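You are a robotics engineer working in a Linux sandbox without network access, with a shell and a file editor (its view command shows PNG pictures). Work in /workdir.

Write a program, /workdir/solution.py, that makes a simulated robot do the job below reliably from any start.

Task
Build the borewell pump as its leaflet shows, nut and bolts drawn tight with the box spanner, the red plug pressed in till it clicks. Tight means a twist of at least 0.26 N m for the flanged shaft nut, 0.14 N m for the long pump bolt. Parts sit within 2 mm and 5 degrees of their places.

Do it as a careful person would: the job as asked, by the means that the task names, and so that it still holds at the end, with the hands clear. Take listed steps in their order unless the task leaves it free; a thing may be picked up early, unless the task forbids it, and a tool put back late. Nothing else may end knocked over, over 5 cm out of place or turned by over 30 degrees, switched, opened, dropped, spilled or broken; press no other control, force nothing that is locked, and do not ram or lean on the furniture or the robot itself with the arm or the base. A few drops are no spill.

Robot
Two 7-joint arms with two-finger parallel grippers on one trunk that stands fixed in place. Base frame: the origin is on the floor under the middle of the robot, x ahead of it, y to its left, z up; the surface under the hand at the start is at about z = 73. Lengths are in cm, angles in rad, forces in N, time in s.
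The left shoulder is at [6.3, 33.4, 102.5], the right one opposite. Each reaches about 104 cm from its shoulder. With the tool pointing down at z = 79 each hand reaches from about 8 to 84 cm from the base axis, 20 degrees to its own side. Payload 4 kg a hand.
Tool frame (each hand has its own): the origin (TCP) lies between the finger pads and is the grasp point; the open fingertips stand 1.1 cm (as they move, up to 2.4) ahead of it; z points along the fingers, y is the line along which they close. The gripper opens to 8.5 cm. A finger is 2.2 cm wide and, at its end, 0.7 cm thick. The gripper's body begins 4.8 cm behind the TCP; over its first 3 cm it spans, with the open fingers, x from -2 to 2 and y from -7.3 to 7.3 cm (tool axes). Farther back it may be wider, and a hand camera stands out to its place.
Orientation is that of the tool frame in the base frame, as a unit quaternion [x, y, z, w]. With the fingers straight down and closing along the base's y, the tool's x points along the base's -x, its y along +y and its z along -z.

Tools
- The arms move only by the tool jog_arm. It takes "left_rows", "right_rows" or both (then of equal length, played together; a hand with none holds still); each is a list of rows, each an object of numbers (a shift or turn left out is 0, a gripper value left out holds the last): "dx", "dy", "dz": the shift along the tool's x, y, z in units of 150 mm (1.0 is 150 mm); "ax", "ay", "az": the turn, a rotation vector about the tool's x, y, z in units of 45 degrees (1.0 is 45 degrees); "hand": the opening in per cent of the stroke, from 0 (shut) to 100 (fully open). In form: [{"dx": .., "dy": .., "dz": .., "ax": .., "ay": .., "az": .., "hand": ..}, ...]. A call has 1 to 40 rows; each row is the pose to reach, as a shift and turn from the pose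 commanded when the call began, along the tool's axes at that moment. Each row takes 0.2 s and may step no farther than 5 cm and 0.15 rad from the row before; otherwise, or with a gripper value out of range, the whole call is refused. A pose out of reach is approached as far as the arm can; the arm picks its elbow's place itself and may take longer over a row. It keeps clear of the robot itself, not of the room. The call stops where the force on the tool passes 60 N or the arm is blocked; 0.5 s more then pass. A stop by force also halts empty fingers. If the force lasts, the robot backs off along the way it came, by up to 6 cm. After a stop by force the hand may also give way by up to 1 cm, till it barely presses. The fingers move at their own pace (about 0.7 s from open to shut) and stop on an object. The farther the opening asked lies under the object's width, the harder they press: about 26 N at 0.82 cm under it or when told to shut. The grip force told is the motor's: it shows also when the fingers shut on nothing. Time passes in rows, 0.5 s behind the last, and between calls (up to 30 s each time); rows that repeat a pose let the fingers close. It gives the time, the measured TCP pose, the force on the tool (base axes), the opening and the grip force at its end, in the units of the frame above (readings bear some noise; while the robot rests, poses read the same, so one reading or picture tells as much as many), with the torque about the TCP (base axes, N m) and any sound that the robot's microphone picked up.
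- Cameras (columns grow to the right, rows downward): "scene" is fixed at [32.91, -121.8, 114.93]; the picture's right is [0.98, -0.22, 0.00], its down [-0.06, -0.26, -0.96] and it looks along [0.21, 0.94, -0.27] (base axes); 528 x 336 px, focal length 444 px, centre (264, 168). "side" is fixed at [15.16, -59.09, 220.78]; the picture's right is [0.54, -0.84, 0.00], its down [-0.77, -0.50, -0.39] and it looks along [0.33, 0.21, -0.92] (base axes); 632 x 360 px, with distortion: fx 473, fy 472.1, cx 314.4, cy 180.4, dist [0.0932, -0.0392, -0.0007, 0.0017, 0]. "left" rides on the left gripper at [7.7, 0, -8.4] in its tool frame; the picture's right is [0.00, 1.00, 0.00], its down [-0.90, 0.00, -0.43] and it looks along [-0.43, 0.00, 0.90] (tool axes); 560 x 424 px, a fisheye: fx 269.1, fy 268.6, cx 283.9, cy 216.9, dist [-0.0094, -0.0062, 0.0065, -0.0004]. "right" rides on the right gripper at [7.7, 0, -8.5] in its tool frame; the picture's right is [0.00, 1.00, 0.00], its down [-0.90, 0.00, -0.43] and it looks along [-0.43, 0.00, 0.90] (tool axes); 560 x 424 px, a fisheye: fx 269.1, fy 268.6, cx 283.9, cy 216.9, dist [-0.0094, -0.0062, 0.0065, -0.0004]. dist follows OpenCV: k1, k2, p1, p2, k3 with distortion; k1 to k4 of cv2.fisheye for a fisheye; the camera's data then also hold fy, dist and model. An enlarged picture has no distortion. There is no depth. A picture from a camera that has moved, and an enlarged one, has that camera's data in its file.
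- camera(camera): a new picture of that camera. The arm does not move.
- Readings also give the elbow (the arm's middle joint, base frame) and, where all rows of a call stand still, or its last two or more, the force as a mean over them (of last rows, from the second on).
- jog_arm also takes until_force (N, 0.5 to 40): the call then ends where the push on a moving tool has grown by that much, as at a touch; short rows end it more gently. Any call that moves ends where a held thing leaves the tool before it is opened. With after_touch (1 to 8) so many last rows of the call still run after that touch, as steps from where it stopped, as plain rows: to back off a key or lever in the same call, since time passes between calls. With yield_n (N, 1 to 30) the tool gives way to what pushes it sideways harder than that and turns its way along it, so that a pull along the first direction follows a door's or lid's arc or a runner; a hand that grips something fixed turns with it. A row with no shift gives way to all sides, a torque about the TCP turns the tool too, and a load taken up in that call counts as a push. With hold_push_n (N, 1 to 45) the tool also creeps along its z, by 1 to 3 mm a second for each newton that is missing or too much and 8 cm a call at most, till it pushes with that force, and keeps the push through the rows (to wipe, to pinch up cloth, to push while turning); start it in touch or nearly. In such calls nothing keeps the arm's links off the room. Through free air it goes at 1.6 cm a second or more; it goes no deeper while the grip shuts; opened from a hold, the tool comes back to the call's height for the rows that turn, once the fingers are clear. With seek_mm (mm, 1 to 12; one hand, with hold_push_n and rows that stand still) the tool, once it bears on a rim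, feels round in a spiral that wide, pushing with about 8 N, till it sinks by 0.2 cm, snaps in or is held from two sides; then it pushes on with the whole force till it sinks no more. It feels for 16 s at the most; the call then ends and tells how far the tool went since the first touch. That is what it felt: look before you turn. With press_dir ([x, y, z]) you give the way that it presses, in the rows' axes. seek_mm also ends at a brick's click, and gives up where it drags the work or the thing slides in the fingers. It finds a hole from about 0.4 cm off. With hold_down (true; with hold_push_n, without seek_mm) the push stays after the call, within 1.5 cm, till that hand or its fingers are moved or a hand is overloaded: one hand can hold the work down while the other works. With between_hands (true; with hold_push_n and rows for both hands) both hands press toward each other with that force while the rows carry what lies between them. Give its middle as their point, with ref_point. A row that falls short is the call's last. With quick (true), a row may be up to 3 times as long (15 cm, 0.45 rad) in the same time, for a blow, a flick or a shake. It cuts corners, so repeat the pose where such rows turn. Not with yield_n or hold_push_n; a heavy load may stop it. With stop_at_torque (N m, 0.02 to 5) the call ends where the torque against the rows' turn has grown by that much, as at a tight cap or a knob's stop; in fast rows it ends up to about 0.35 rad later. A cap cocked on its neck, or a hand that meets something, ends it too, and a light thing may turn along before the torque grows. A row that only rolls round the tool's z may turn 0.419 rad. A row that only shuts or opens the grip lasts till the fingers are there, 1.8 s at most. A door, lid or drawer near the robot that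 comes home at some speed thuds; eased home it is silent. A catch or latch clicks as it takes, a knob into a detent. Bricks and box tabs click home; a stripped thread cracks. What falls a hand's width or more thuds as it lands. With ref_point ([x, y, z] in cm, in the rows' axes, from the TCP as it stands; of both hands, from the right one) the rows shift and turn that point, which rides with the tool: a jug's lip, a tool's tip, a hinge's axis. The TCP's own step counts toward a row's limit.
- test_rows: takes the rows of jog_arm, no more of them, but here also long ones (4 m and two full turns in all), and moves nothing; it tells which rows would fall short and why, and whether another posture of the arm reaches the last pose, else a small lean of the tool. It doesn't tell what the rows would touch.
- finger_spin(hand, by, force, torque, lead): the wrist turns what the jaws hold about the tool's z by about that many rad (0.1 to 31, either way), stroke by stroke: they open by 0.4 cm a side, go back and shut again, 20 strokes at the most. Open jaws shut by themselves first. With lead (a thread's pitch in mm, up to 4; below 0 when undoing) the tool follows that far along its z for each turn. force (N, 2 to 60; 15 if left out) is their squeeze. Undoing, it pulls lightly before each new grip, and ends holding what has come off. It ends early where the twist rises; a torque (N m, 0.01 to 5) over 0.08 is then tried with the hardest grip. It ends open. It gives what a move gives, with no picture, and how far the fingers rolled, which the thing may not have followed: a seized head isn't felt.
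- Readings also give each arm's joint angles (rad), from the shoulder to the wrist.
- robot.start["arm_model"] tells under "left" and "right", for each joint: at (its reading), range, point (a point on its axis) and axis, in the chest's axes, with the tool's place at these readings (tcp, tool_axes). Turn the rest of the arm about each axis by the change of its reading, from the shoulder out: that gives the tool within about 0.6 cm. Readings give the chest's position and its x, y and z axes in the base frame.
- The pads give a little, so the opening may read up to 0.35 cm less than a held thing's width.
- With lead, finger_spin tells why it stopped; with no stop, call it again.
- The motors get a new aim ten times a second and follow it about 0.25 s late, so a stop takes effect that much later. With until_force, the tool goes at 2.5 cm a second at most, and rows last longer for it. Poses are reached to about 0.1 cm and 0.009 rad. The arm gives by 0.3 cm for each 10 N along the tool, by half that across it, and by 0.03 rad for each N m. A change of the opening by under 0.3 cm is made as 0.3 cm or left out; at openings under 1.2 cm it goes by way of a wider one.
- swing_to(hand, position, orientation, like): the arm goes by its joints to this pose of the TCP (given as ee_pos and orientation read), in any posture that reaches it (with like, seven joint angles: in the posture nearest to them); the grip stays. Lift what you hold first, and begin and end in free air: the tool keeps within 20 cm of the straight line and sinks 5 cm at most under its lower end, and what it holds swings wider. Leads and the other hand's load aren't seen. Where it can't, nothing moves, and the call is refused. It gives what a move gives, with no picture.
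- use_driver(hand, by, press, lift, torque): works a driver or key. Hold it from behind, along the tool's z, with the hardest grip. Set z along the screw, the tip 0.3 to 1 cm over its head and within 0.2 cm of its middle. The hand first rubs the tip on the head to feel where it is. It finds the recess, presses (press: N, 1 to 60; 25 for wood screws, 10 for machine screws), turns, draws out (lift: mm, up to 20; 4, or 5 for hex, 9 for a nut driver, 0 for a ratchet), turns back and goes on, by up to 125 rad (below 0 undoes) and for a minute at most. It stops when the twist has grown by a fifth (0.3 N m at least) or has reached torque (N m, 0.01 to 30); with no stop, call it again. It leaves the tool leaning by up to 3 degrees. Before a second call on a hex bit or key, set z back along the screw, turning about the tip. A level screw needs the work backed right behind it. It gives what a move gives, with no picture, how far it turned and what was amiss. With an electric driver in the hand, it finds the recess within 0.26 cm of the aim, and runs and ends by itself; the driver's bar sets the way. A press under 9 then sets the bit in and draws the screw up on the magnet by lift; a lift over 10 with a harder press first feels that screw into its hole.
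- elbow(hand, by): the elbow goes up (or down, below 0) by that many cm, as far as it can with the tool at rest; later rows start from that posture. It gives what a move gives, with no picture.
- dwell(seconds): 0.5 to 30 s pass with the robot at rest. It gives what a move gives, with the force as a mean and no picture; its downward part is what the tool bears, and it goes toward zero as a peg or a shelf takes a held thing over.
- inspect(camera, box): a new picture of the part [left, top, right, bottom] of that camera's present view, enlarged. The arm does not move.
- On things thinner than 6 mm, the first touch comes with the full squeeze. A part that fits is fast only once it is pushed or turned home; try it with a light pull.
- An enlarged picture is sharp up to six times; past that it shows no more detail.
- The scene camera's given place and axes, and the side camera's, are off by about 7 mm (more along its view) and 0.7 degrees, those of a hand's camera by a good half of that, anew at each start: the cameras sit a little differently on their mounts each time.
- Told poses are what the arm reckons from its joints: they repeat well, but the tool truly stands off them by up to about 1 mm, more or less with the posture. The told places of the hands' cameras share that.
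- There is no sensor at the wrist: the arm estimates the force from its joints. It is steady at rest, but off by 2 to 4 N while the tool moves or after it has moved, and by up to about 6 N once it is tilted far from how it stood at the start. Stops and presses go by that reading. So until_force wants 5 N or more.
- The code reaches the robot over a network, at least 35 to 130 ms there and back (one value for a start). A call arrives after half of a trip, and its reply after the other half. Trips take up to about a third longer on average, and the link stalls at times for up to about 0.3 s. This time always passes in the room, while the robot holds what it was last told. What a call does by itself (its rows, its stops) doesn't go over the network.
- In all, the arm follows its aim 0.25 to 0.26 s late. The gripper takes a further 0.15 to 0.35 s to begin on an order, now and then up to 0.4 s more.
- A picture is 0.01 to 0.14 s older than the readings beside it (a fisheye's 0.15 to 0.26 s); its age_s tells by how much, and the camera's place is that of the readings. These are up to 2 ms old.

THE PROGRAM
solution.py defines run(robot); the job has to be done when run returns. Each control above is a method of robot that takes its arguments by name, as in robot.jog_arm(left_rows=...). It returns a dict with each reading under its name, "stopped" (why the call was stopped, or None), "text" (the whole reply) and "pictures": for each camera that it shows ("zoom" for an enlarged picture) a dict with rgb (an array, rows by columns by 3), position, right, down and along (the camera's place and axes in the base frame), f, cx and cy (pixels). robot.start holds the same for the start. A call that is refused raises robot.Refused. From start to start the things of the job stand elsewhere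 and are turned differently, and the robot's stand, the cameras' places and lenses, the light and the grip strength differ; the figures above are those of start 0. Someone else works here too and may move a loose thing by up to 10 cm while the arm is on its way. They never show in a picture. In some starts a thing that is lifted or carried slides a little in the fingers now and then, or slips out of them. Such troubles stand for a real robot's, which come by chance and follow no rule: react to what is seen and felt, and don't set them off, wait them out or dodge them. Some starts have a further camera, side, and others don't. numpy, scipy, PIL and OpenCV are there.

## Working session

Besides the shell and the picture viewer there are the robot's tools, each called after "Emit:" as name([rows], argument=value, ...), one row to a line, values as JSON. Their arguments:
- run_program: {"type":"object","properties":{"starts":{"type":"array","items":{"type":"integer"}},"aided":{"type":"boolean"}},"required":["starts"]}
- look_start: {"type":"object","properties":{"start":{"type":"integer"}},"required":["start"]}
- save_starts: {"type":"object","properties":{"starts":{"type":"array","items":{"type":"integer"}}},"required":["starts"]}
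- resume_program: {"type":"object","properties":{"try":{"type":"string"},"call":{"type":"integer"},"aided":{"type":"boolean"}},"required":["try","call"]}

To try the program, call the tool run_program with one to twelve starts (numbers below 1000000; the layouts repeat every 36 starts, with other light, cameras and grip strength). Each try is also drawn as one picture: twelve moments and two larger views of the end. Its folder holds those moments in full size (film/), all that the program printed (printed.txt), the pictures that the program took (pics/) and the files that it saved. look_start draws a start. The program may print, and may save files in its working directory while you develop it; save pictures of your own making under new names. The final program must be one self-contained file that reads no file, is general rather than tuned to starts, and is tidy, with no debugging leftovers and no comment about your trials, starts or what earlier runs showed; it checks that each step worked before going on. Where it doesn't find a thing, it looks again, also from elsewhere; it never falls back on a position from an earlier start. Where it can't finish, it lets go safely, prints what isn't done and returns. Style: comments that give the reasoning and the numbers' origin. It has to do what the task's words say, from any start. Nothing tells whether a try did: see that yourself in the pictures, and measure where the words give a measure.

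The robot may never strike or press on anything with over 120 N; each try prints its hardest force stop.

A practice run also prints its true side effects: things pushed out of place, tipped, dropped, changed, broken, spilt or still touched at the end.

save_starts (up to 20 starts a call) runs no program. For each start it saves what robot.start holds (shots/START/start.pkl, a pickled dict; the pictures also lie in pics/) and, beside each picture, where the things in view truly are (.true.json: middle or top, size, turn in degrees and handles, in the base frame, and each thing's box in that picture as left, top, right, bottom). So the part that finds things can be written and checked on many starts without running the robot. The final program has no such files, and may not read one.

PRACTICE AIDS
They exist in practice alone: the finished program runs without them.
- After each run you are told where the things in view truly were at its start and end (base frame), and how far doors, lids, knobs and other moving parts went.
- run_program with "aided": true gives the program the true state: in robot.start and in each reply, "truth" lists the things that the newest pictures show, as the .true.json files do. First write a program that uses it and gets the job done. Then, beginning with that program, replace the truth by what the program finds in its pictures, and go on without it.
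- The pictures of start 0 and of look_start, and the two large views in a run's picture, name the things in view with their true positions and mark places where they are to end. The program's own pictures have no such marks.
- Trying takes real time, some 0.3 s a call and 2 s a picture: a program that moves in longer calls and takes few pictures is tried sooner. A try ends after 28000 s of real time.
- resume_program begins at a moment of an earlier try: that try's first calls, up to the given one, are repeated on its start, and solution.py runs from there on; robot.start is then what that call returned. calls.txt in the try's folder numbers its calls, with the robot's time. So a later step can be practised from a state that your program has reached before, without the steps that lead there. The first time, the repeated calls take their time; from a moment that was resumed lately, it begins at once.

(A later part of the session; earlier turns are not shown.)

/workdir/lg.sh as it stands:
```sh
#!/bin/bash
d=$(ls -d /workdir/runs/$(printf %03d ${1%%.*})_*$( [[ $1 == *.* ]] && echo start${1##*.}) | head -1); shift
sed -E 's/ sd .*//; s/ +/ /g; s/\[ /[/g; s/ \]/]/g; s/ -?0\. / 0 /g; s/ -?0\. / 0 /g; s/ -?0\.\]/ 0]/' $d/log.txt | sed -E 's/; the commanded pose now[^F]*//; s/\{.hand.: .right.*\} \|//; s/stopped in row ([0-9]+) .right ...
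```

Emit:
run_program(starts=[11,12,16,19,25,3,4,5,6,7,10,13])

```text
start 11: the program ran to its end; ended at 2015 s after 776 calls; force stops 0; side effects: none; picture: runs/061_start11/film.png
truly, at the start (base frame, cm): fibre thrust washer middle [63.7, -3.8, 74.7], turned -90.0 degrees; black stage impeller middle [63.0, 10.7, 74.0], turned -70.0 degrees; cream diffuser bowl middle [58.8, -36.6, 74.2], turned 176.0 degrees; black stage impeller middle [30.8, 1.5, 74.0], turned 109.0 degrees; cream diffuser bowl middle [67.6, -33.9, 74.2], turned 147.0 degrees; black stage impeller middle [31.4, -23.8, 74.0], turned -104.0 degrees; cream diffuser bowl middle [40.3, -47.6, 74.2], turned 71.0 degrees; black stage impeller middle [51.7, -3.7, 74.0], turned 105.0 degrees; cream diffuser bowl middle [54.3, -53.6, 74.2], turned 19.0 degrees; bronze shaft sleeve middle [77.4, 1.2, 73.6], turned -35.0 degrees; grey valve body middle [68.9, -17.0, 74.9], turned 90.0 degrees; blue valve poppet middle [63.0, 18.0, 74.3], turned -8.0 degrees; brass discharge head middle [57.9, -71.0, 75.1], turned -13.0 degrees; flanged shaft nut middle [63.7, -8.5, 74.7], turned -90.0 degrees; long pump bolt middle [71.8, 4.5, 81.7], turned -90.0 degrees; long pump bolt middle [72.2, 0.4, 81.7], turned -90.0 degrees
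truly, at the end (base frame, cm): fibre thrust washer middle [57.5, -25.0, 77.4], turned -84.0 degrees; black stage impeller middle [57.5, -25.0, 84.6], turned -95.0 degrees; cream diffuser bowl middle [57.5, -25.0, 82.8], turned -170.0 degrees; black stage impeller middle [57.5, -25.0, 80.6], turned 85.0 degrees; cream diffuser bowl middle [57.5, -25.0, 84.8], turned 145.0 degrees; black stage impeller middle [57.5, -25.0, 78.6], turned -154.0 degrees; cream diffuser bowl middle [57.5, -25.0, 78.8], turned 101.0 degrees; black stage impeller middle [57.5, -25.0, 82.6], turned 86.0 degrees; cream diffuser bowl middle [57.4, -25.0, 80.8], turned 49.0 degrees; bronze shaft sleeve middle [57.5, -25.0, 86.2], turned -151.0 degrees; grey valve body middle [57.5, -25.0, 87.5], turned 85.0 degrees; blue valve poppet middle [57.5, -24.9, 89.6], turned -44.0 degrees; brass discharge head middle [57.5, -25.0, 91.1], turned 90.0 degrees; flanged shaft nut middle [57.5, -25.0, 87.3], turned -131.0 degrees; long pump bolt middle [57.5, -29.0, 84.2], turned -104.0 degrees; long pump bolt middle [57.5, -21.0, 84.2], turned 123.0 degrees
The pump is built.

start 12: the program ran to its end; ended at 1838 s after 668 calls; force stops 0; side effects: none; picture: runs/061_start12/film.png
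truly, at the start (base frame, cm): fibre thrust washer middle [63.7, -3.8, 74.7], turned -90.0 degrees; black stage impeller middle [47.2, 12.9, 74.0], turned 99.0 degrees; cream diffuser bowl middle [47.2, -22.3, 74.2], turned 161.0 degrees; black stage impeller middle [35.3, -14.4, 74.0], turned 119.0 degrees; cream diffuser bowl middle [73.2, -45.1, 74.2], turned 67.0 degrees; black stage impeller middle [54.5, -12.0, 74.0], turned -135.0 degrees; cream diffuser bowl middle [67.6, -35.0, 74.2], turned 179.0 degrees; black stage impeller middle [47.5, 4.6, 74.0], turned 113.0 degrees; cream diffuser bowl middle [71.1, -66.7, 74.2], turned 22.0 degrees; bronze shaft sleeve middle [74.8, -18.7, 73.6], turned -38.0 degrees; grey valve body middle [39.8, -66.9, 74.9], turned 88.0 degrees; blue valve poppet middle [42.8, -9.2, 74.3], turned -110.0 degrees; brass discharge head middle [58.1, -38.1, 75.1], turned -175.0 degrees; flanged shaft nut middle [63.7, -8.5, 74.7], turned -90.0 degrees; long pump bolt middle [71.8, 4.5, 81.7], turned -90.0 degrees; long pump bolt middle [72.2, 0.4, 81.7], turned -90.0 degrees
truly, at the end (base frame, cm): fibre thrust washer middle [57.5, -25.0, 77.4], turned -92.0 degrees; black stage impeller middle [57.5, -25.0, 84.6], turned 84.0 degrees; cream diffuser bowl middle [57.5, -24.9, 78.8], turned 166.0 degrees; black stage impeller middle [57.5, -25.0, 78.6], turned 91.0 degrees; cream diffuser bowl middle [57.5, -24.9, 82.8], turned 117.0 degrees; black stage impeller middle [57.5, -25.0, 80.6], turned -155.0 degrees; cream diffuser bowl middle [57.5, -24.9, 80.8], turned -162.0 degrees; black stage impeller middle [57.5, -25.0, 82.6], turned 85.0 degrees; cream diffuser bowl middle [57.5, -24.9, 84.8], turned 58.0 degrees;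 bronze shaft sleeve middle [57.5, -25.0, 86.2], turned 2.0 degrees; grey valve body middle [57.5, -24.9, 87.5], turned 143.0 degrees; blue valve poppet middle [57.4, -25.0, 89.6], turned -135.0 degrees; brass discharge head middle [57.5, -25.0, 91.1], turned 90.0 degrees; flanged shaft nut middle [57.5, -25.0, 87.3], turned -132.0 degrees; long pump bolt middle [57.5, -29.0, 84.2], turned 176.0 degrees; long pump bolt middle [57.5, -21.0, 84.2], turned 173.0 degrees
The pump is built.

start 16: the program ran to its end; ended at 2106 s after 816 calls; force stops 0; side effects: none; picture: runs/061_start16/film.png
truly, at the start (base frame, cm): fibre thrust washer middle [63.7, -3.8, 74.7], turned -90.0 degrees; black stage impeller middle [68.9, -29.8, 74.0], turned 49.0 degrees; cream diffuser bowl middle [42.3, -18.7, 74.2], turned -169.0 degrees; black stage impeller middle [79.1, 10.3, 74.0], turned -11.0 degrees; cream diffuser bowl middle [33.0, -31.2, 74.2], turned 121.0 degrees; black stage impeller middle [54.8, -11.4, 74.0], turned 132.0 degrees; cream diffuser bowl middle [71.5, -19.7, 74.2], turned 108.0 degrees; black stage impeller middle [59.2, 14.3, 74.0], turned -173.0 degrees; cream diffuser bowl middle [72.5, -50.7, 74.2], turned 145.0 degrees; bronze shaft sleeve middle [48.8, -9.8, 73.6], turned -140.0 degrees; grey valve body middle [66.7, -38.7, 74.9], turned -150.0 degrees; blue valve poppet middle [55.6, 21.2, 74.3], turned 20.0 degrees; brass discharge head middle [51.7, -37.9, 75.1], turned 46.0 degrees; flanged shaft nut middle [63.7, -8.5, 74.7], turned -90.0 degrees; long pump bolt middle [71.8, 4.5, 81.7], turned -90.0 degrees; long pump bolt middle [72.2, 0.4, 81.7], turned -90.0 degrees
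truly, at the end (base frame, cm): fibre thrust washer middle [57.5, -24.9, 77.4], turned -79.0 degrees; black stage impeller middle [57.5, -25.0, 80.6], turned 32.0 degrees; cream diffuser bowl middle [57.5, -24.9, 80.8], turned 177.0 degrees; black stage impeller middle [57.5, -25.0, 84.6], turned -93.0 degrees; cream diffuser bowl middle [57.5, -25.0, 78.8], turned 106.0 degrees; black stage impeller middle [57.5, -25.0, 78.6], turned 89.0 degrees; cream diffuser bowl middle [57.5, -24.9, 82.8], turned 123.0 degrees; black stage impeller middle [57.5, -25.0, 82.6], turned -89.0 degrees; cream diffuser bowl middle [57.5, -24.9, 84.8], turned 169.0 degrees; bronze shaft sleeve middle [57.5, -25.0, 86.2], turned -165.0 degrees; grey valve body middle [57.5, -24.9, 87.5], turned -135.0 degrees; blue valve poppet middle [57.4, -25.0, 89.6], turned -18.0 degrees; brass discharge head middle [57.5, -25.0, 91.1], turned 90.0 degrees; flanged shaft nut middle [57.5, -25.0, 87.3], turned -109.0 degrees; long pump bolt middle [57.5, -29.0, 84.2], turned 177.0 degrees; long pump bolt middle [57.5, -21.0, 84.2], turned 167.0 degrees
The pump is built.

start 19: the program ran to its end; ended at 1895 s after 700 calls; force stops 0; side effects: none; picture: runs/061_start19/film.png
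truly, at the start (base frame, cm): fibre thrust washer middle [63.7, -3.8, 74.7], turned -90.0 degrees; black stage impeller middle [37.9, -30.2, 74.0], turned 75.0 degrees; cream diffuser bowl middle [50.1, -34.8, 74.2], turned -153.0 degrees; black stage impeller middle [61.2, 7.6, 74.0], turned 66.0 degrees; cream diffuser bowl middle [37.0, -56.1, 74.2], turned -100.0 degrees; black stage impeller middle [56.1, -12.1, 74.0], turned -91.0 degrees; cream diffuser bowl middle [68.2, -25.9, 74.2], turned 158.0 degrees; black stage impeller middle [69.8, -17.2, 74.0], turned 164.0 degrees; cream diffuser bowl middle [58.2, -45.5, 74.2], turned 60.0 degrees; bronze shaft sleeve middle [45.0, -7.3, 73.6], turned 32.0 degrees; grey valve body middle [68.8, -35.8, 74.9], turned -98.0 degrees; blue valve poppet middle [44.3, -16.4, 74.3], turned -80.0 degrees; brass discharge head middle [73.4, -56.4, 75.1], turned 6.0 degrees; flanged shaft nut middle [63.7, -8.5, 74.7], turned -90.0 degrees; long pump bolt middle [71.8, 4.5, 81.7], turned -90.0 degrees; long pump bolt middle [72.2, 0.4, 81.7], turned -90.0 degrees
truly, at the end (base frame, cm): fibre thrust washer middle [57.5, -25.0, 77.4], turned -82.0 degrees; black stage impeller middle [57.5, -25.0, 78.6], turned 89.0 degrees; cream diffuser bowl middle [57.6, -25.0, 78.8], turned -143.0 degrees; black stage impeller middle [57.5, -25.0, 84.6], turned 88.0 degrees; cream diffuser bowl middle [57.5, -25.0, 80.8], turned -55.0 degrees; black stage impeller middle [57.5, -25.0, 80.6], turned -91.0 degrees; cream diffuser bowl middle [57.5, -24.9, 84.8], turned 129.0 degrees; black stage impeller middle [57.5, -25.0, 82.6], turned 148.0 degrees; cream diffuser bowl middle [57.5, -24.9, 82.8], turned 80.0 degrees; bronze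 shaft sleeve middle [57.6, -24.9, 86.2], turned 7.0 degrees; grey valve body middle [57.5, -25.0, 87.5], turned -88.0 degrees; blue valve poppet middle [57.5, -25.0, 89.6], turned -96.0 degrees; brass discharge head middle [57.5, -25.0, 91.1], turned 90.0 degrees; flanged shaft nut middle [57.5, -25.0, 87.3], turned -118.0 degrees; long pump bolt middle [57.5, -29.0, 84.2], turned -157.0 degrees; long pump bolt middle [57.5, -21.0, 84.2], turned 169.0 degrees
The pump is built.

start 25: the program ran to its end; ended at 2352 s after 911 calls; force stops 0; side effects: none; picture: runs/061_start25/film.png
truly, at the start (base frame, cm): fibre thrust washer middle [68.7, -8.8, 74.7], turned -90.0 degrees; black stage impeller middle [57.8, -3.9, 74.0], turned 148.0 degrees; cream diffuser bowl middle [48.4, -23.6, 74.2], turned -82.0 degrees; black stage impeller middle [58.0, -15.2, 74.0], turned 12.0 degrees; cream diffuser bowl middle [49.5, -32.0, 74.2], turned 7.0 degrees; black stage impeller middle [59.0, 12.0, 74.0], turned 152.0 degrees; cream diffuser bowl middle [52.9, -59.5, 74.2], turned -94.0 degrees; black stage impeller middle [71.7, -18.5, 74.0], turned -14.0 degrees; cream diffuser bowl middle [68.9, -61.1, 74.2], turned 132.0 degrees; bronze shaft sleeve middle [42.0, -14.6, 73.6], turned 51.0 degrees; grey valve body middle [73.0, -27.4, 74.9], turned -40.0 degrees; blue valve poppet middle [45.6, -4.5, 74.3], turned -79.0 degrees; brass discharge head middle [63.8, -46.3, 75.1], turned -110.0 degrees; flanged shaft nut middle [68.7, -13.5, 74.7], turned -90.0 degrees; long pump bolt middle [76.8, -0.5, 81.7], turned -90.0 degrees; long pump bolt middle [77.2, -4.6, 81.7], turned -90.0 degrees
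truly, at the end (base frame, cm): fibre thrust washer middle [62.5, -30.0, 77.4], turned -82.0 degrees; black stage impeller middle [62.5, -30.0, 80.6], turned 148.0 degrees; cream diffuser bowl middle [62.5, -30.0, 78.8], turned -102.0 degrees; black stage impeller middle [62.5, -30.0, 78.6], turned -31.0 degrees; cream diffuser bowl middle [62.6, -30.0, 80.8], turned 7.0 degrees; black stage impeller middle [62.5, -30.0, 84.6], turned 146.0 degrees; cream diffuser bowl middle [62.5, -30.0, 82.8], turned -64.0 degrees; black stage impeller middle [62.5, -30.0, 82.6], turned -33.0 degrees; cream diffuser bowl middle [62.5, -30.0, 84.8], turned 157.0 degrees; bronze shaft sleeve middle [62.5, -29.9, 86.2], turned 3.0 degrees; grey valve body middle [62.5, -30.0, 87.5], turned -69.0 degrees; blue valve poppet middle [62.5, -30.0, 89.6], turned -113.0 degrees; brass discharge head middle [62.5, -30.0, 91.1], turned -90.0 degrees; flanged shaft nut middle [62.5, -30.0, 87.3], turned -117.0 degrees; long pump bolt middle [62.5, -26.0, 84.2], turned 135.0 degrees; long pump bolt middle [62.5, -34.0, 84.2], turned -113.0 degrees
The pump is built.

start 3: the program ran to its end; ended at 1731 s after 667 calls; force stops 0; side effects: none; picture: runs/061_start3/film.png
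truly, at the start (base frame, cm): fibre thrust washer middle [63.7, -8.8, 74.7], turned -90.0 degrees; black stage impeller middle [39.5, -33.9, 74.0], turned -161.0 degrees; cream diffuser bowl middle [33.8, -52.5, 74.2], turned 55.0 degrees; black stage impeller middle [45.3, 8.7, 74.0], turned -5.0 degrees; cream diffuser bowl middle [62.9, -46.7, 74.2], turned -102.0 degrees; black stage impeller middle [48.0, -25.2, 74.0], turned -23.0 degrees; cream diffuser bowl middle [42.9, -42.7, 74.2], turned -33.0 degrees; black stage impeller middle [53.3, -5.1, 74.0], turned 174.0 degrees; cream diffuser bowl middle [47.1, -65.3, 74.2], turned -49.0 degrees; bronze shaft sleeve middle [52.2, -15.2, 73.6], turned -99.0 degrees; grey valve body middle [70.0, -35.0, 74.9], turned -175.0 degrees; blue valve poppet middle [70.8, -24.1, 74.3], turned -152.0 degrees; brass discharge head middle [62.3, -72.6, 75.1], turned -27.0 degrees; flanged shaft nut middle [63.7, -13.5, 74.7], turned -90.0 degrees; long pump bolt middle [71.8, -0.5, 81.7], turned -90.0 degrees; long pump bolt middle [72.2, -4.6, 81.7], turned -90.0 degrees
truly, at the end (base frame, cm): fibre thrust washer middle [57.5, -30.0, 77.4], turned -84.0 degrees; black stage impeller middle [57.5, -30.0, 78.6], turned 148.0 degrees; cream diffuser bowl middle [57.5, -30.0, 78.8], turned 95.0 degrees; black stage impeller middle [57.5, -30.0, 84.6], turned -32.0 degrees; cream diffuser bowl middle [57.5, -30.0, 84.8], turned -67.0 degrees; black stage impeller middle [57.5, -30.0, 80.6], turned -33.0 degrees; cream diffuser bowl middle [57.5, -30.0, 80.8], turned -14.0 degrees; black stage impeller middle [57.5, -30.0, 82.6], turned 143.0 degrees; cream diffuser bowl middle [57.5, -30.0, 82.8], turned -10.0 degrees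; bronze shaft sleeve middle [57.5, -30.0, 86.2], turned -113.0 degrees; grey valve body middle [57.5, -30.0, 87.5], turned -170.0 degrees; blue valve poppet middle [57.5, -30.0, 89.6], turned -156.0 degrees; brass discharge head middle [57.5, -30.0, 91.1], turned 90.0 degrees; flanged shaft nut middle [57.5, -30.0, 87.3], turned -127.0 degrees; long pump bolt middle [57.5, -34.0, 84.2], turned -142.0 degrees; long pump bolt middle [57.5, -26.0, 84.2], turned 157.0 degrees
The pump is built.

start 4: the program ran to its end; ended at 1821 s after 677 calls; force stops 0; side effects: none; picture: runs/061_start4/film.png
truly, at the start (base frame, cm): fibre thrust washer middle [68.7, -8.8, 74.7], turned -90.0 degrees; black stage impeller middle [67.0, 3.2, 74.0], turned 8.0 degrees; cream diffuser bowl middle [47.4, -57.8, 74.2], turned 60.0 degrees; black stage impeller middle [58.7, 11.5, 74.0], turned 17.0 degrees; cream diffuser bowl middle [46.2, -74.6, 74.2], turned -132.0 degrees; black stage impeller middle [72.8, -40.4, 74.0], turned 0.0 degrees; cream diffuser bowl middle [44.2, -36.1, 74.2], turned 10.0 degrees; black stage impeller middle [51.3, -28.0, 74.0], turned 104.0 degrees; cream diffuser bowl middle [83.8, -61.2, 74.2], turned 82.0 degrees; bronze shaft sleeve middle [71.2, -20.0, 73.6], turned 14.0 degrees; grey valve body middle [51.2, -45.3, 74.9], turned -166.0 degrees; blue valve poppet middle [57.1, 1.0, 74.3], turned 69.0 degrees; brass discharge head middle [68.7, -61.7, 75.1], turned 88.0 degrees; flanged shaft nut middle [68.7, -13.5, 74.7], turned -90.0 degrees; long pump bolt middle [76.8, -0.5, 81.7], turned -90.0 degrees; long pump bolt middle [77.2, -4.6, 81.7], turned -90.0 degrees
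truly, at the end (base frame, cm): fibre thrust washer middle [62.5, -30.0, 77.4], turned -85.0 degrees; black stage impeller middle [62.5, -30.0, 84.6], turned -34.0 degrees; cream diffuser bowl middle [62.5, -30.0, 80.8], turned 95.0 degrees; black stage impeller middle [62.5, -30.0, 82.6], turned -32.0 degrees; cream diffuser bowl middle [62.5, -30.0, 82.8], turned -81.0 degrees; black stage impeller middle [62.5, -30.0, 80.6], turned 28.0 degrees; cream diffuser bowl middle [62.5, -30.0, 78.8], turned 15.0 degrees; black stage impeller middle [62.5, -30.0, 78.6], turned 86.0 degrees; cream diffuser bowl middle [62.5, -30.0, 84.8], turned 123.0 degrees; bronze shaft sleeve middle [62.5, -30.0, 86.2], turned -33.0 degrees; grey valve body middle [62.5, -30.0, 87.5], turned -145.0 degrees; blue valve poppet middle [62.5, -30.0, 89.6], turned 39.0 degrees; brass discharge head middle [62.5, -30.0, 91.1], turned 90.0 degrees; flanged shaft nut middle [62.5, -30.0, 87.3], turned -77.0 degrees; long pump bolt middle [62.5, -34.0, 84.2], turned -109.0 degrees; long pump bolt middle [62.5, -26.0, 84.2], turned 112.0 degrees
The pump is built.

start 5: the program ran to its end; ended at 1688 s after 620 calls; force stops 0; side effects: none; picture: runs/061_start5/film.png
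truly, at the start (base frame, cm): fibre thrust washer middle [63.7, -3.8, 74.7], turned -90.0 degrees; black stage impeller middle [50.6, -35.6, 74.0], turned 2.0 degrees; cream diffuser bowl middle [52.7, -6.8, 74.2], turned -50.0 degrees; black stage impeller middle [37.9, -24.9, 74.0], turned -93.0 degrees; cream diffuser bowl middle [32.4, -52.3, 74.2], turned -169.0 degrees; black stage impeller middle [73.4, -27.2, 74.0], turned 81.0 degrees; cream diffuser bowl middle [69.0, -15.8, 74.2], turned -98.0 degrees; black stage impeller middle [68.7, 14.0, 74.0], turned -31.0 degrees; cream diffuser bowl middle [52.5, -42.8, 74.2], turned 4.0 degrees; bronze shaft sleeve middle [56.9, 7.9, 73.6], turned 0.0 degrees; grey valve body middle [65.7, -33.3, 74.9], turned -176.0 degrees; blue valve poppet middle [54.5, 18.4, 74.3], turned -108.0 degrees; brass discharge head middle [77.0, -55.0, 75.1], turned 7.0 degrees; flanged shaft nut middle [63.9, -9.8, 74.4], turned -86.0 degrees; long pump bolt middle [71.8, 4.5, 81.7], turned -90.0 degrees; long pump bolt middle [72.2, 0.4, 81.7], turned -90.0 degrees
truly, at the end (base frame, cm): fibre thrust washer middle [57.5, -25.0, 77.4], turned -92.0 degrees; black stage impeller middle [57.5, -25.0, 80.6], turned -30.0 degrees; cream diffuser bowl middle [57.5, -25.0, 82.8], turned -70.0 degrees; black stage impeller middle [57.5, -25.0, 78.6], turned -89.0 degrees; cream diffuser bowl middle [57.5, -25.0, 78.8], turned -123.0 degrees; black stage impeller middle [57.5, -25.0, 82.6], turned 89.0 degrees; cream diffuser bowl middle [57.4, -25.0, 84.8], turned -103.0 degrees; black stage impeller middle [57.5, -25.0, 84.6], turned 28.0 degrees; cream diffuser bowl middle [57.5, -25.0, 80.8], turned 25.0 degrees; bronze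 shaft sleeve middle [57.5, -25.0, 86.2], turned -38.0 degrees; grey valve body middle [57.5, -24.9, 87.5], turned 165.0 degrees; blue valve poppet middle [57.5, -25.0, 89.6], turned -147.0 degrees; brass discharge head middle [57.5, -25.0, 91.1], turned 90.0 degrees; flanged shaft nut middle [57.5, -25.0, 87.3], turned -122.0 degrees; long pump bolt middle [57.5, -29.0, 84.2], turned 175.0 degrees; long pump bolt middle [57.5, -21.0, 84.2], turned 152.0 degrees
The pump is built.

start 6: the program ran to its end; ended at 1972 s after 748 calls; force stops 0; side effects: none; picture: runs/061_start6/film.png
truly, at the start (base frame, cm): fibre thrust washer middle [63.7, -3.8, 74.7], turned -90.0 degrees; black stage impeller middle [27.8, 7.5, 74.0], turned -58.0 degrees; cream diffuser bowl middle [41.7, -53.5, 74.2], turned -93.0 degrees; black stage impeller middle [44.0, 9.3, 74.0], turned -111.0 degrees; cream diffuser bowl middle [45.1, -31.6, 74.2], turned -76.0 degrees; black stage impeller middle [48.8, -13.5, 74.0], turned 147.0 degrees; cream diffuser bowl middle [55.0, -45.7, 74.2], turned -165.0 degrees; black stage impeller middle [73.5, -20.7, 74.0], turned -113.0 degrees; cream diffuser bowl middle [65.4, -47.8, 74.2], turned 53.0 degrees; bronze shaft sleeve middle [53.8, 1.9, 73.6], turned 59.0 degrees; grey valve body middle [30.2, -35.6, 74.9], turned -3.0 degrees; blue valve poppet middle [62.4, 13.8, 74.3], turned -52.0 degrees; brass discharge head middle [69.1, -62.8, 75.1], turned -118.0 degrees; flanged shaft nut middle [63.7, -8.5, 74.7], turned -90.0 degrees; long pump bolt middle [71.8, 4.5, 81.7], turned -90.0 degrees; long pump bolt middle [72.2, 0.4, 81.7], turned -90.0 degrees
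truly, at the end (base frame, cm): fibre thrust washer middle [57.6, -25.0, 77.4], turned -79.0 degrees; black stage impeller middle [57.5, -25.0, 78.6], turned -90.0 degrees; cream diffuser bowl middle [57.5, -24.9, 80.8], turned -52.0 degrees; black stage impeller middle [57.5, -25.0, 82.6], turned -30.0 degrees; cream diffuser bowl middle [57.5, -25.0, 78.8], turned -85.0 degrees; black stage impeller middle [57.5, -25.0, 80.6], turned 149.0 degrees; cream diffuser bowl middle [57.5, -24.9, 82.8], turned -140.0 degrees; black stage impeller middle [57.5, -25.0, 84.6], turned -93.0 degrees; cream diffuser bowl middle [57.5, -25.0, 84.8], turned 78.0 degrees; bronze shaft sleeve middle [57.5, -25.0, 86.2], turned 25.0 degrees; grey valve body middle [57.5, -24.9, 87.5], turned -18.0 degrees; blue valve poppet middle [57.4, -24.9, 89.6], turned -80.0 degrees; brass discharge head middle [57.5, -25.0, 91.1], turned -90.0 degrees; flanged shaft nut middle [57.5, -25.0, 87.3], turned -124.0 degrees; long pump bolt middle [57.5, -29.0, 84.2], turned -107.0 degrees; long pump bolt middle [57.5, -21.0, 84.2], turned 165.0 degrees
The pump is built.

start 7: the program ran to its end; ended at 1746 s after 613 calls; force stops 0; side effects: none; picture: runs/061_start7/film.png
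truly, at the start (base frame, cm): fibre thrust washer middle [63.7, -3.8, 74.7], turned -90.0 degrees; black stage impeller middle [64.7, 12.1, 74.0], turned 105.0 degrees; cream diffuser bowl middle [60.8, -40.7, 74.2], turned -102.0 degrees; black stage impeller middle [66.9, -17.1, 74.0], turned 158.0 degrees; cream diffuser bowl middle [70.9, -27.1, 74.2], turned 176.0 degrees; black stage impeller middle [51.8, -38.5, 74.0], turned 42.0 degrees; cream diffuser bowl middle [69.4, -40.6, 74.2], turned -176.0 degrees; black stage impeller middle [41.2, -29.0, 74.0], turned -38.0 degrees; cream diffuser bowl middle [51.0, -62.2, 74.2], turned 0.0 degrees; bronze shaft sleeve middle [46.5, -4.6, 73.6], turned 11.0 degrees; grey valve body middle [73.4, -61.7, 74.9], turned -15.0 degrees; blue valve poppet middle [41.8, 3.2, 74.3], turned 63.0 degrees; brass discharge head middle [49.5, -49.7, 75.1], turned -76.0 degrees; flanged shaft nut middle [63.6, -8.4, 74.7], turned -95.0 degrees; long pump bolt middle [71.8, 4.5, 81.7], turned -90.0 degrees; long pump bolt middle [72.2, 0.4, 81.7], turned -90.0 degrees
truly, at the end (base frame, cm): fibre thrust washer middle [57.6, -25.0, 77.4], turned -81.0 degrees; black stage impeller middle [57.5, -25.0, 84.6], turned 146.0 degrees; cream diffuser bowl middle [57.5, -25.0, 80.8], turned -77.0 degrees; black stage impeller middle [57.5, -25.0, 82.6], turned 147.0 degrees; cream diffuser bowl middle [57.5, -24.9, 84.8], turned -169.0 degrees; black stage impeller middle [57.5, -25.0, 80.6], turned 31.0 degrees; cream diffuser bowl middle [57.5, -25.0, 82.8], turned -163.0 degrees; black stage impeller middle [57.5, -25.0, 78.6], turned -31.0 degrees; cream diffuser bowl middle [57.5, -25.0, 78.8], turned 40.0 degrees;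 bronze shaft sleeve middle [57.5, -25.0, 86.2], turned -16.0 degrees; grey valve body middle [57.5, -24.9, 87.5], turned 16.0 degrees; blue valve poppet middle [57.5, -24.9, 89.6], turned 29.0 degrees; brass discharge head middle [57.5, -25.0, 91.1], turned -90.0 degrees; flanged shaft nut middle [57.5, -25.0, 87.3], turned -110.0 degrees; long pump bolt middle [57.5, -29.0, 84.2], turned -167.0 degrees; long pump bolt middle [57.5, -21.0, 84.2], turned 170.0 degrees
The pump is built.

start 10: the program ran to its end; ended at 1721 s after 647 calls; force stops 0; side effects: none; picture: runs/061_start10/film.png
truly, at the start (base frame, cm): fibre thrust washer middle [63.7, -3.8, 74.7], turned -95.0 degrees; black stage impeller middle [43.8, -7.7, 74.0], turned -24.0 degrees; cream diffuser bowl middle [51.5, -37.3, 74.2], turned -25.0 degrees; black stage impeller middle [50.3, -15.8, 74.0], turned -147.0 degrees; cream diffuser bowl middle [54.0, -53.3, 74.2], turned -98.0 degrees; black stage impeller middle [69.9, -17.3, 74.0], turned 77.0 degrees; cream diffuser bowl middle [61.1, -42.0, 74.2], turned -164.0 degrees; black stage impeller middle [69.1, -28.7, 74.0], turned 4.0 degrees; cream diffuser bowl middle [38.3, -37.8, 74.2], turned -158.0 degrees; bronze shaft sleeve middle [53.6, -9.4, 73.6], turned -41.0 degrees; grey valve body middle [36.1, -23.7, 74.9], turned -64.0 degrees; blue valve poppet middle [63.3, 9.1, 74.3], turned -106.0 degrees; brass discharge head middle [44.4, -65.6, 75.1], turned 72.0 degrees; flanged shaft nut middle [63.7, -8.5, 74.7], turned -90.0 degrees; long pump bolt middle [71.8, 4.5, 81.7], turned -90.0 degrees; long pump bolt middle [72.2, 0.4, 81.7], turned -90.0 degrees
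truly, at the end (base frame, cm): fibre thrust washer middle [57.5, -25.0, 77.4], turned -82.0 degrees; black stage impeller middle [57.5, -25.0, 78.6], turned -32.0 degrees; cream diffuser bowl middle [57.5, -24.9, 80.8], turned 0.0 degrees; black stage impeller middle [57.5, -25.0, 80.6], turned -154.0 degrees; cream diffuser bowl middle [57.5, -25.0, 82.8], turned -67.0 degrees; black stage impeller middle [57.5, -25.0, 84.6], turned 87.0 degrees; cream diffuser bowl middle [57.5, -24.9, 84.8], turned -143.0 degrees; black stage impeller middle [57.5, -25.0, 82.6], turned 29.0 degrees; cream diffuser bowl middle [57.5, -25.0, 78.8], turned -143.0 degrees; bronze shaft sleeve middle [57.5, -24.9, 86.2], turned -46.0 degrees; grey valve body middle [57.5, -24.9, 87.5], turned -83.0 degrees; blue valve poppet middle [57.4, -24.9, 89.6], turned -105.0 degrees; brass discharge head middle [57.5, -25.0, 91.1], turned 90.0 degrees; flanged shaft nut middle [57.5, -25.0, 87.3], turned -128.0 degrees; long pump bolt middle [57.5, -29.0, 84.2], turned 161.0 degrees; long pump bolt middle [57.5, -21.0, 84.2], turned 168.0 degrees
The pump is built.

start 13: the program ran to its end; ended at 1720 s after 628 calls; force stops 0; side effects: none; picture: runs/061_start13/film.png
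truly, at the start (base frame, cm): fibre thrust washer middle [63.7, -3.8, 74.7], turned -90.0 degrees; black stage impeller middle [55.7, -12.9, 74.0], turned -96.0 degrees; cream diffuser bowl middle [69.3, -28.1, 74.2], turned 136.0 degrees; black stage impeller middle [43.7, 7.2, 74.0], turned 103.0 degrees; cream diffuser bowl middle [51.9, -39.4, 74.2], turned 64.0 degrees; black stage impeller middle [44.5, -14.5, 74.0], turned -41.0 degrees; cream diffuser bowl middle [42.2, -61.2, 74.2], turned 176.0 degrees; black stage impeller middle [56.2, 0.2, 74.0], turned -157.0 degrees; cream diffuser bowl middle [67.7, -37.1, 74.2], turned 84.0 degrees; bronze shaft sleeve middle [58.2, 12.1, 73.6], turned 4.0 degrees; grey valve body middle [37.1, -40.9, 74.9], turned 133.0 degrees; blue valve poppet middle [42.7, -2.5, 74.3], turned -107.0 degrees; brass discharge head middle [62.4, -45.0, 75.1], turned 1.0 degrees; flanged shaft nut middle [63.7, -8.5, 74.7], turned -90.0 degrees; long pump bolt middle [71.8, 4.5, 81.7], turned -90.0 degrees; long pump bolt middle [72.2, 0.4, 81.7], turned -90.0 degrees
truly, at the end (base frame, cm): fibre thrust washer middle [57.5, -25.0, 77.4], turned -80.0 degrees; black stage impeller middle [57.5, -25.0, 80.6], turned -91.0 degrees; cream diffuser bowl middle [57.5, -25.0, 84.8], turned 121.0 degrees; black stage impeller middle [57.5, -25.0, 82.6], turned 86.0 degrees; cream diffuser bowl middle [57.5, -25.0, 80.8], turned 99.0 degrees; black stage impeller middle [57.5, -25.0, 78.6], turned -33.0 degrees; cream diffuser bowl middle [57.5, -25.0, 78.8], turned -139.0 degrees; black stage impeller middle [57.5, -25.0, 84.6], turned 144.0 degrees; cream diffuser bowl middle [57.4, -25.0, 82.8], turned 94.0 degrees; bronze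 shaft sleeve middle [57.5, -25.0, 86.2], turned -40.0 degrees; grey valve body middle [57.4, -25.0, 87.5], turned 158.0 degrees; blue valve poppet middle [57.5, -25.0, 89.6], turned -137.0 degrees; brass discharge head middle [57.5, -25.0, 91.1], turned -90.0 degrees; flanged shaft nut middle [57.5, -25.0, 87.3], turned -120.0 degrees; long pump bolt middle [57.5, -29.0, 84.2], turned 172.0 degrees; long pump bolt middle [57.5, -21.0, 84.2], turned 157.0 degrees
The pump is built.
```

```bash
cd /workdir && for s in 11 12 16 19 25 3 4 5 6 7 10 13; do echo "--- $s: $(grep -cE 'SLIP' runs/061_start$s/log.txt) slips, $(grep -c missed runs/061_start$s/log.txt) missed, $(grep -c 'OFF' runs/061_start$s/log.txt) off, $(grep -c ' stock' runs/061_start$s/log.txt) stock, $(grep -c 'thud' runs/061_start$s/log.txt) thud"; grep -E "SLIP|missed|OFF|push |fish|turn (left|right)" runs/061_start$s/log.txt | cut -c1-150; grep -E "short" runs/061_start$s/log.txt | awk '$1=="short" && $2>0.25{printf "%s ",$2} END{print ""}'; done; ls runs/061_start11 | grep -v -E "^(v|o|f|s|ck)[0-9]"; ls runs/061_start11/film
```

```text
--- 11: 0 slips, 0 missed, 0 off, 1 stock, 0 thud
   fish sleeve [77.284  1.045 73.068] [7. 0. 0.]
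   turn left sleeve tilt 0 -> 0 lean 30 -> 30 head -53 turn 90 at [53.634  3.522] drop 0.0
2.81 2.84 
--- 12: 1 slips, 0 missed, 0 off, 1 stock, 0 thud
SLIP the bolt keeps slipping out of the fingers [71.86  0.62 96.75]

--- 16: 3 slips, 0 missed, 0 off, 3 stock, 0 thud
SLIP the impeller keeps slipping out of the fingers [58.34  3.13 81.01]
SLIP the impeller keeps slipping out of the fingers [ 58.11 -11.24  83.63]
   turn left impeller tilt 0 -> 0 lean 20 -> 20 head -78 turn 90 at [52.844  3.652] drop 0.0
SLIP the head keeps slipping out of the fingers [ 51.4  -38.11  83.75]
2.61 2.67 
--- 19: 0 slips, 0 missed, 0 off, 3 stock, 0 thud

--- 25: 2 slips, 2 missed, 3 off, 4 stock, 1 thud
   missed 3.6 [0. 0. 0.]
SLIP the sleeve keeps slipping out of the fingers [ 53.23 -25.25  85.2 ]
   turn right spanner tilt 0 -> 0 lean 50 -> 50 head -0 turn 90 at [56.336 -8.969] drop 0.0
SLIP the bolt keeps slipping out of the fingers [ 66.56 -22.55 106.97]
   OFF [ 0.276 -0.09  -0.556  0.006 -0.005  0.002] [-0.414  0.663  0.195  1.585 -1.709 -0.951  0.998] ['time_s: 1430.5', 'left_ee_pos: [42.3, 42.44, 1
   missed 0.35 [ 0.   0.  -0.7]
   OFF [-0.055 -0.026 -0.64   0.002  0.002 -0.005] [ 0.059  0.888 -0.208  0.621  0.4    1.895  0.749] ['time_s: 2220.4', 'left_ee_pos: [42.3, 42.44, 1
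   OFF [-0.002  0.02  -0.67   0.008  0.01  -0.002] [ 0.07   0.899 -0.178  0.6    0.382  1.913  0.766] ['time_s: 2252.5', 'left_ee_pos: [42.31, 42.44, 

--- 3: 0 slips, 0 missed, 4 off, 1 stock, 0 thud
   OFF [-0.061  0.025 -0.61   0.005 -0.001 -0.01 ] [ 0.12   0.813 -0.232  0.953  0.401  1.738  0.578] ['time_s: 869.8', 'left_ee_pos: [42.4, 42.41, 11
   OFF [-0.085 -0.03  -0.64   0.003  0.004 -0.001] [ 0.106  0.616 -0.429  1.183  0.555  1.539  1.103] ['time_s: 1557.7', 'left_ee_pos: [42.4, 42.41, 1
   OFF [ 0.009 -0.052 -0.634  0.006  0.001  0.   ] [-0.075  0.538 -0.36   1.292  0.515  1.405  1.353] ['time_s: 1631.6', 'left_ee_pos: [42.4, 42.41, 1
   OFF [-0.023  0.07  -0.63   0.005  0.009 -0.003] [-0.002  0.571 -0.332  1.246  0.506  1.468  1.232] ['time_s: 1659.9', 'left_ee_pos: [42.4, 42.41, 1

--- 4: 0 slips, 0 missed, 0 off, 1 stock, 0 thud

--- 5: 0 slips, 0 missed, 0 off, 1 stock, 0 thud

--- 6: 1 slips, 0 missed, 0 off, 3 stock, 0 thud
SLIP the impeller keeps slipping out of the fingers [ 51.44 -14.08  81.8 ]
2.02 
--- 7: 1 slips, 0 missed, 3 off, 1 stock, 0 thud
   OFF [-0.034 -0.068 -0.64  -0.     0.008 -0.002] [ 0.246  0.778 -0.234  1.03   0.466  1.663  0.744] ['time_s: 872.8', 'left_ee_pos: [42.24, 42.43, 1
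SLIP the head keeps slipping out of the fingers [ 49.34 -50.33  83.77]
   OFF [-0.111  0.012 -0.59   0.     0.01  -0.002] [ 0.194  0.6   -0.449  1.218  0.59   1.487  1.251] ['time_s: 1639.0', 'left_ee_pos: [42.24, 42.43, 
   OFF [-0.102  0.096 -0.65   0.008  0.008 -0.003] [ 0.134  0.67  -0.26   1.054  0.438  1.656  0.915] ['time_s: 1669.1', 'left_ee_pos: [42.25, 42.43, 
2.73 
--- 10: 0 slips, 0 missed, 2 off, 1 stock, 0 thud
   OFF [ 0.023  0.053 -0.6    0.003  0.004  0.002] [ 0.197  0.733 -0.059  0.915  0.276  1.763  0.726] ['time_s: 1616.5', 'left_ee_pos: [42.27, 42.43, 
   OFF [-0.031  0.067 -0.608  0.001  0.001 -0.003] [ 0.234  0.998 -0.524  0.984  0.719  1.     2.33 ] ['time_s: 1651.8', 'left_ee_pos: [42.27, 42.43, 

--- 13: 0 slips, 0 missed, 0 off, 1 stock, 0 thud
2.66 
calls.txt
film
film.png
joints.txt
log.txt
pics
printed.txt
solution.py
00_0s.png
01_40s.png
02_89s.png
03_160s.png
04_271s.png
05_386s.png
06_611s.png
07_863s.png
08_1118s.png
09_1312s.png
10_1746s.png
11_2015s.png
```

View /workdir/runs/061_start25/film.png

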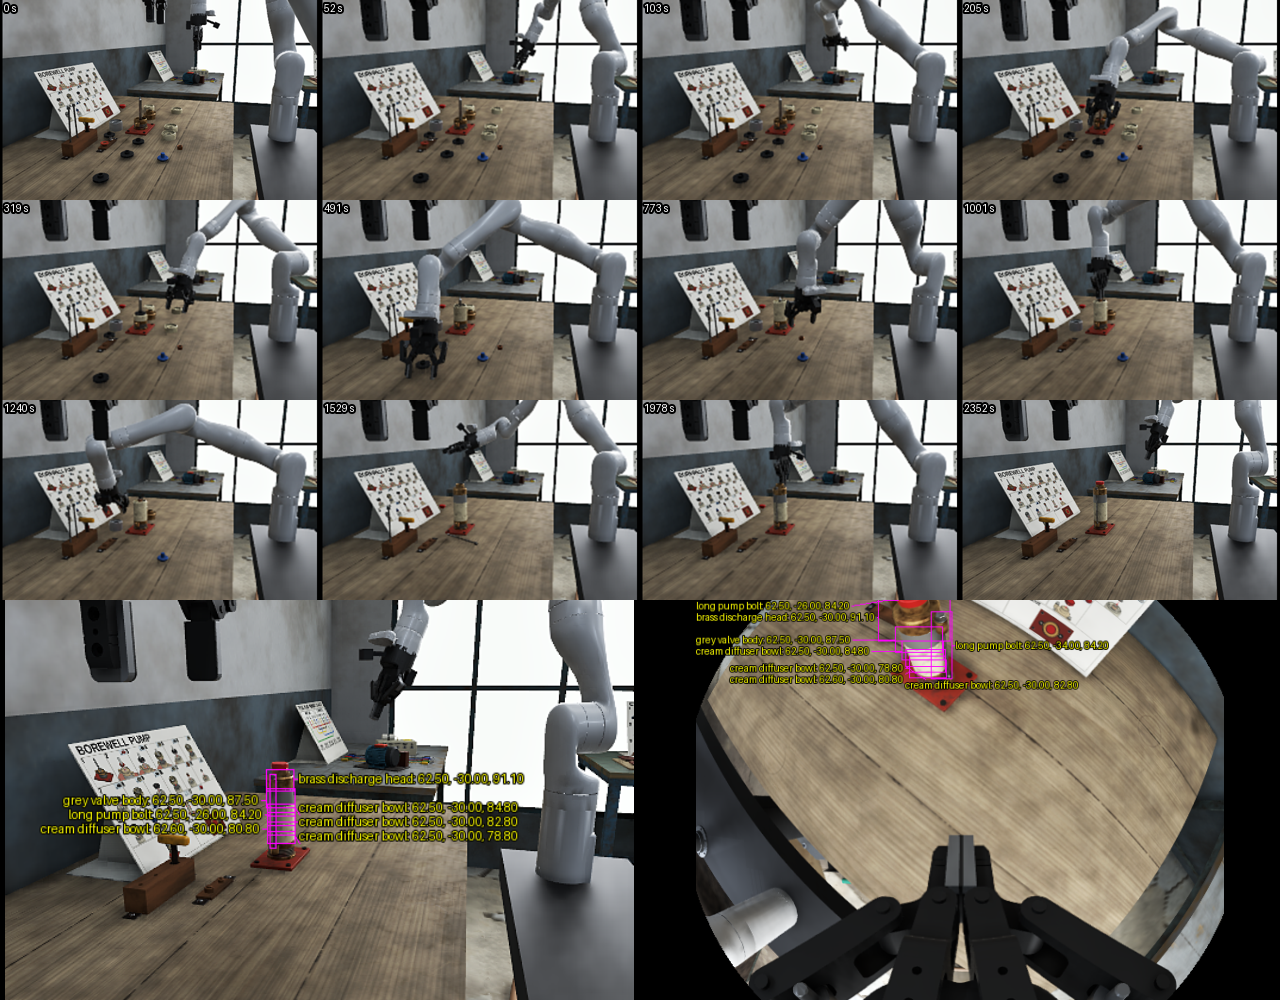

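```bash
cd /workdir && W=200 ./lg.sh 61.3 . 400 | grep -B7 -A3 "OFF" | cut -c1-170 | head -60; W=200 ./lg.sh 61.25 . 400 | grep -A14 -E "missed 3.6|spanner tilt" | cut -c1-170
```

```text
 turn 21 twist 0.30 (0.40) spread 0.00
 turn 28 twist 0.28 (0.38) spread 0.00
 turn 35 twist 0.35 (0.45) spread 0.00
 turn 42 twist 0.35 (0.45) spread 0.04
 turn 49 twist 0.52 (0.62) spread 0.04
 turn 56 twist 0.62 (0.72) spread 0.04
 turn 63 twist 0.75 (0.85) spread 0.08
 OFF [-0.061 0.025 -0.61 0.005 -0.001 -0.01] [0.12 0.813 -0.232 0.953 0.401 1.738 0.578] ['time_s: 869.8', 'left_ee_pos: [42.4, 42.41, 112.51]'] ['chest position: [0.01, 
== tighten the nut at call 358 t 872
 #362 held SPANNER 0.47 d [0.15 0.06 -0.04 0.44 -0.58 0.01]
 #364 sight HOLE 0.73 d [-0.06 -0.07 0.05 0 0 0]
--
 turn 7 twist 0.07 (0.16) spread 0.00
 turn 14 twist 0.20 (0.29) spread 0.00
 turn 21 twist 0.38 (0.47) spread 0.04
 turn 28 twist 0.49 (0.58) spread 0.04
 turn 35 twist 0.65 (0.74) spread 0.04
 turn 42 twist 0.53 (0.62) spread 0.04
 turn 49 twist 0.79 (0.88) spread 0.08
 OFF [-0.085 -0.03 -0.64 0.003 0.004 -0.001] [0.106 0.616 -0.429 1.183 0.555 1.539 1.103] ['time_s: 1557.7', 'left_ee_pos: [42.4, 42.41, 112.51]'] ['chest position: [0.01
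== tighten the first bolt at call 536 t 1560
 #540 held SPANNER 0.74 d [0.03 -0.09 0.07 -0.65 -0.29 -0.91]
 #542 sight BOLT 0.53 d [0.03 -0.04 0.04 0 0 32.11]
--
 turn 56 twist 0.01 (0.14) spread 0.00
 turn 63 twist 0.17 (0.30) spread 0.00
 turn 70 twist 0.27 (0.40) spread 0.00
 turn 77 twist 0.09 (0.22) spread 0.00
 turn 84 twist 0.06 (0.19) spread 0.00
 turn 91 twist 0.20 (0.33) spread 0.00
 turn 98 twist 0.10 (0.23) spread 0.00
 OFF [0.009 -0.052 -0.634 0.006 0.001 0] [-0.075 0.538 -0.36 1.292 0.515 1.405 1.353] ['time_s: 1631.6', 'left_ee_pos: [42.4, 42.41, 112.51]'] ['chest position: [0.01, 0.
 #609 held SPANNER 0.74 d [0.02 0.03 0.03 0.13 -0.17 -0.33]
 #611 sight BOLT 0.54 d [-0.02 -0.03 0.02 0 0 32.41]
 #615 held SPANNER 0.74 d [-0. 0 -0.01 0 -0.01 0.3]
--
 turn 7 twist 0.01 (0.14) spread 0.00
 turn 14 twist 0.24 (0.37) spread 0.00
 turn 21 twist 0.22 (0.35) spread 0.00
 turn 28 twist 0.30 (0.43) spread 0.00
 turn 35 twist 0.24 (0.37) spread 0.00
 turn 42 twist 0.38 (0.51) spread 0.00
 turn 49 twist 1.05 (1.18) spread 0.29
 OFF [-0.023 0.07 -0.63 0.005 0.009 -0.003] [-0.002 0.571 -0.332 1.246 0.506 1.468 1.232] ['time_s: 1659.9', 'left_ee_pos: [42.4, 42.41, 112.51]'] ['chest position: [0.01
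== tighten the second bolt at call 631 t 1662
 #635 held SPANNER 0.67 d [0.02 0.01 0.02 0.1 0.13 0.04]
 #637 sight HOLE 0.69 d [-0.07 -0.06 0.05 0 0 0]
 missed 3.6 [0. 0 0]
 plan impeller cost 0.5 lean 30 turn 30
 #247 examine IMPELLER 0.06 d [0.8 0.56 -0.01 0 0 -30.91]
 study impeller 89:0.12:-79 87:0.11:-83 90:0.13:-85 8:0.11:-91 16:0.10:-94
 #251,255 study impeller 0.12 tilt 89 mid [59.65 10.39 77.09] low 1.85
 stock [('valv', 73.0, -27.4), ('bowl', 68.8, -61.2), ('head', 63.8, -46.2), ('impe', 62.2, 4.8), ('popp', 45.6, -4.6), ('plug', 85.0, -61.0), ('slee', 42.0, -14.8)]
 plan impeller cost 0.3 lean 30 turn 40
 #287 examine IMPELLER 0.75 d [-0.1 0.08 -0.06 0 0 2.37]
 plan impeller cost 0.3 lean 30 turn 40
 #295 held IMPELLER 0.73 d [0.1 0.04 -0.04 0.09 -0.93 -0.27]
 #295 sight pump 0.57 d [-0.02 0.01 -0.03 0 0 0]
 short 0.01 [0.8 0 0.8]
 #303 check pump 0.33 d [0.01 -0.04 0 0 0 0]
 #303 check IMPELLER 0.52 d [-0.05 0.03 -0.1 0.21 -0.17 -1.03]
== impeller 4 at call 303 t 602
--
 turn right spanner tilt 0 -> 0 lean 50 -> 50 head -0 turn 90 at [56.336 -8.969] drop 0.0
 TEST [0.04 1.01 -0.77 1.07 0.99 0.97 2.32] right hand would fall short: row 35, 36, 37, 38, 39, 40 (row 35: joint 7 at its end (1 is at the shoulder); short by 0.0 cm an
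 swung [-0.41 0.54 0.2 1.46 0.42 0.33 -0.64] off 0.03
 plan spanner cost 0.6 lean -20 turn 90
 wound [1.05 0.88 0.83 1.32 2.86 -1.16 -1.44]
 swung [-0.53 0.47 0.01 1.26 0.35 1.42 1.52] off 0.01
 #472 examine SPANNER 0.69 d [0.08 0.14 -0.04 0.13 -0.15 0]
 plan spanner cost 0.6 lean -20 turn 89
 #480 held SPANNER 0.76 d [0.02 -0.01 0.05 -0.77 -0.65 0.23]
 #482 sight NUT 0.46 d [0.05 0.09 -0.04 0 0 14.01]
 #486 held SPANNER 0.64 d [-0.01 0 0.02 -0.06 0.24 0.25]
 #488 sight NUT 0.45 d [0.06 0.05 -0.04 0 0 -2.86]
 short -0.09 [-0.9 -1.4 -1.1]
 sunk 0.55
 turn 7 twist -0.07 (0.03) spread 0.00
```

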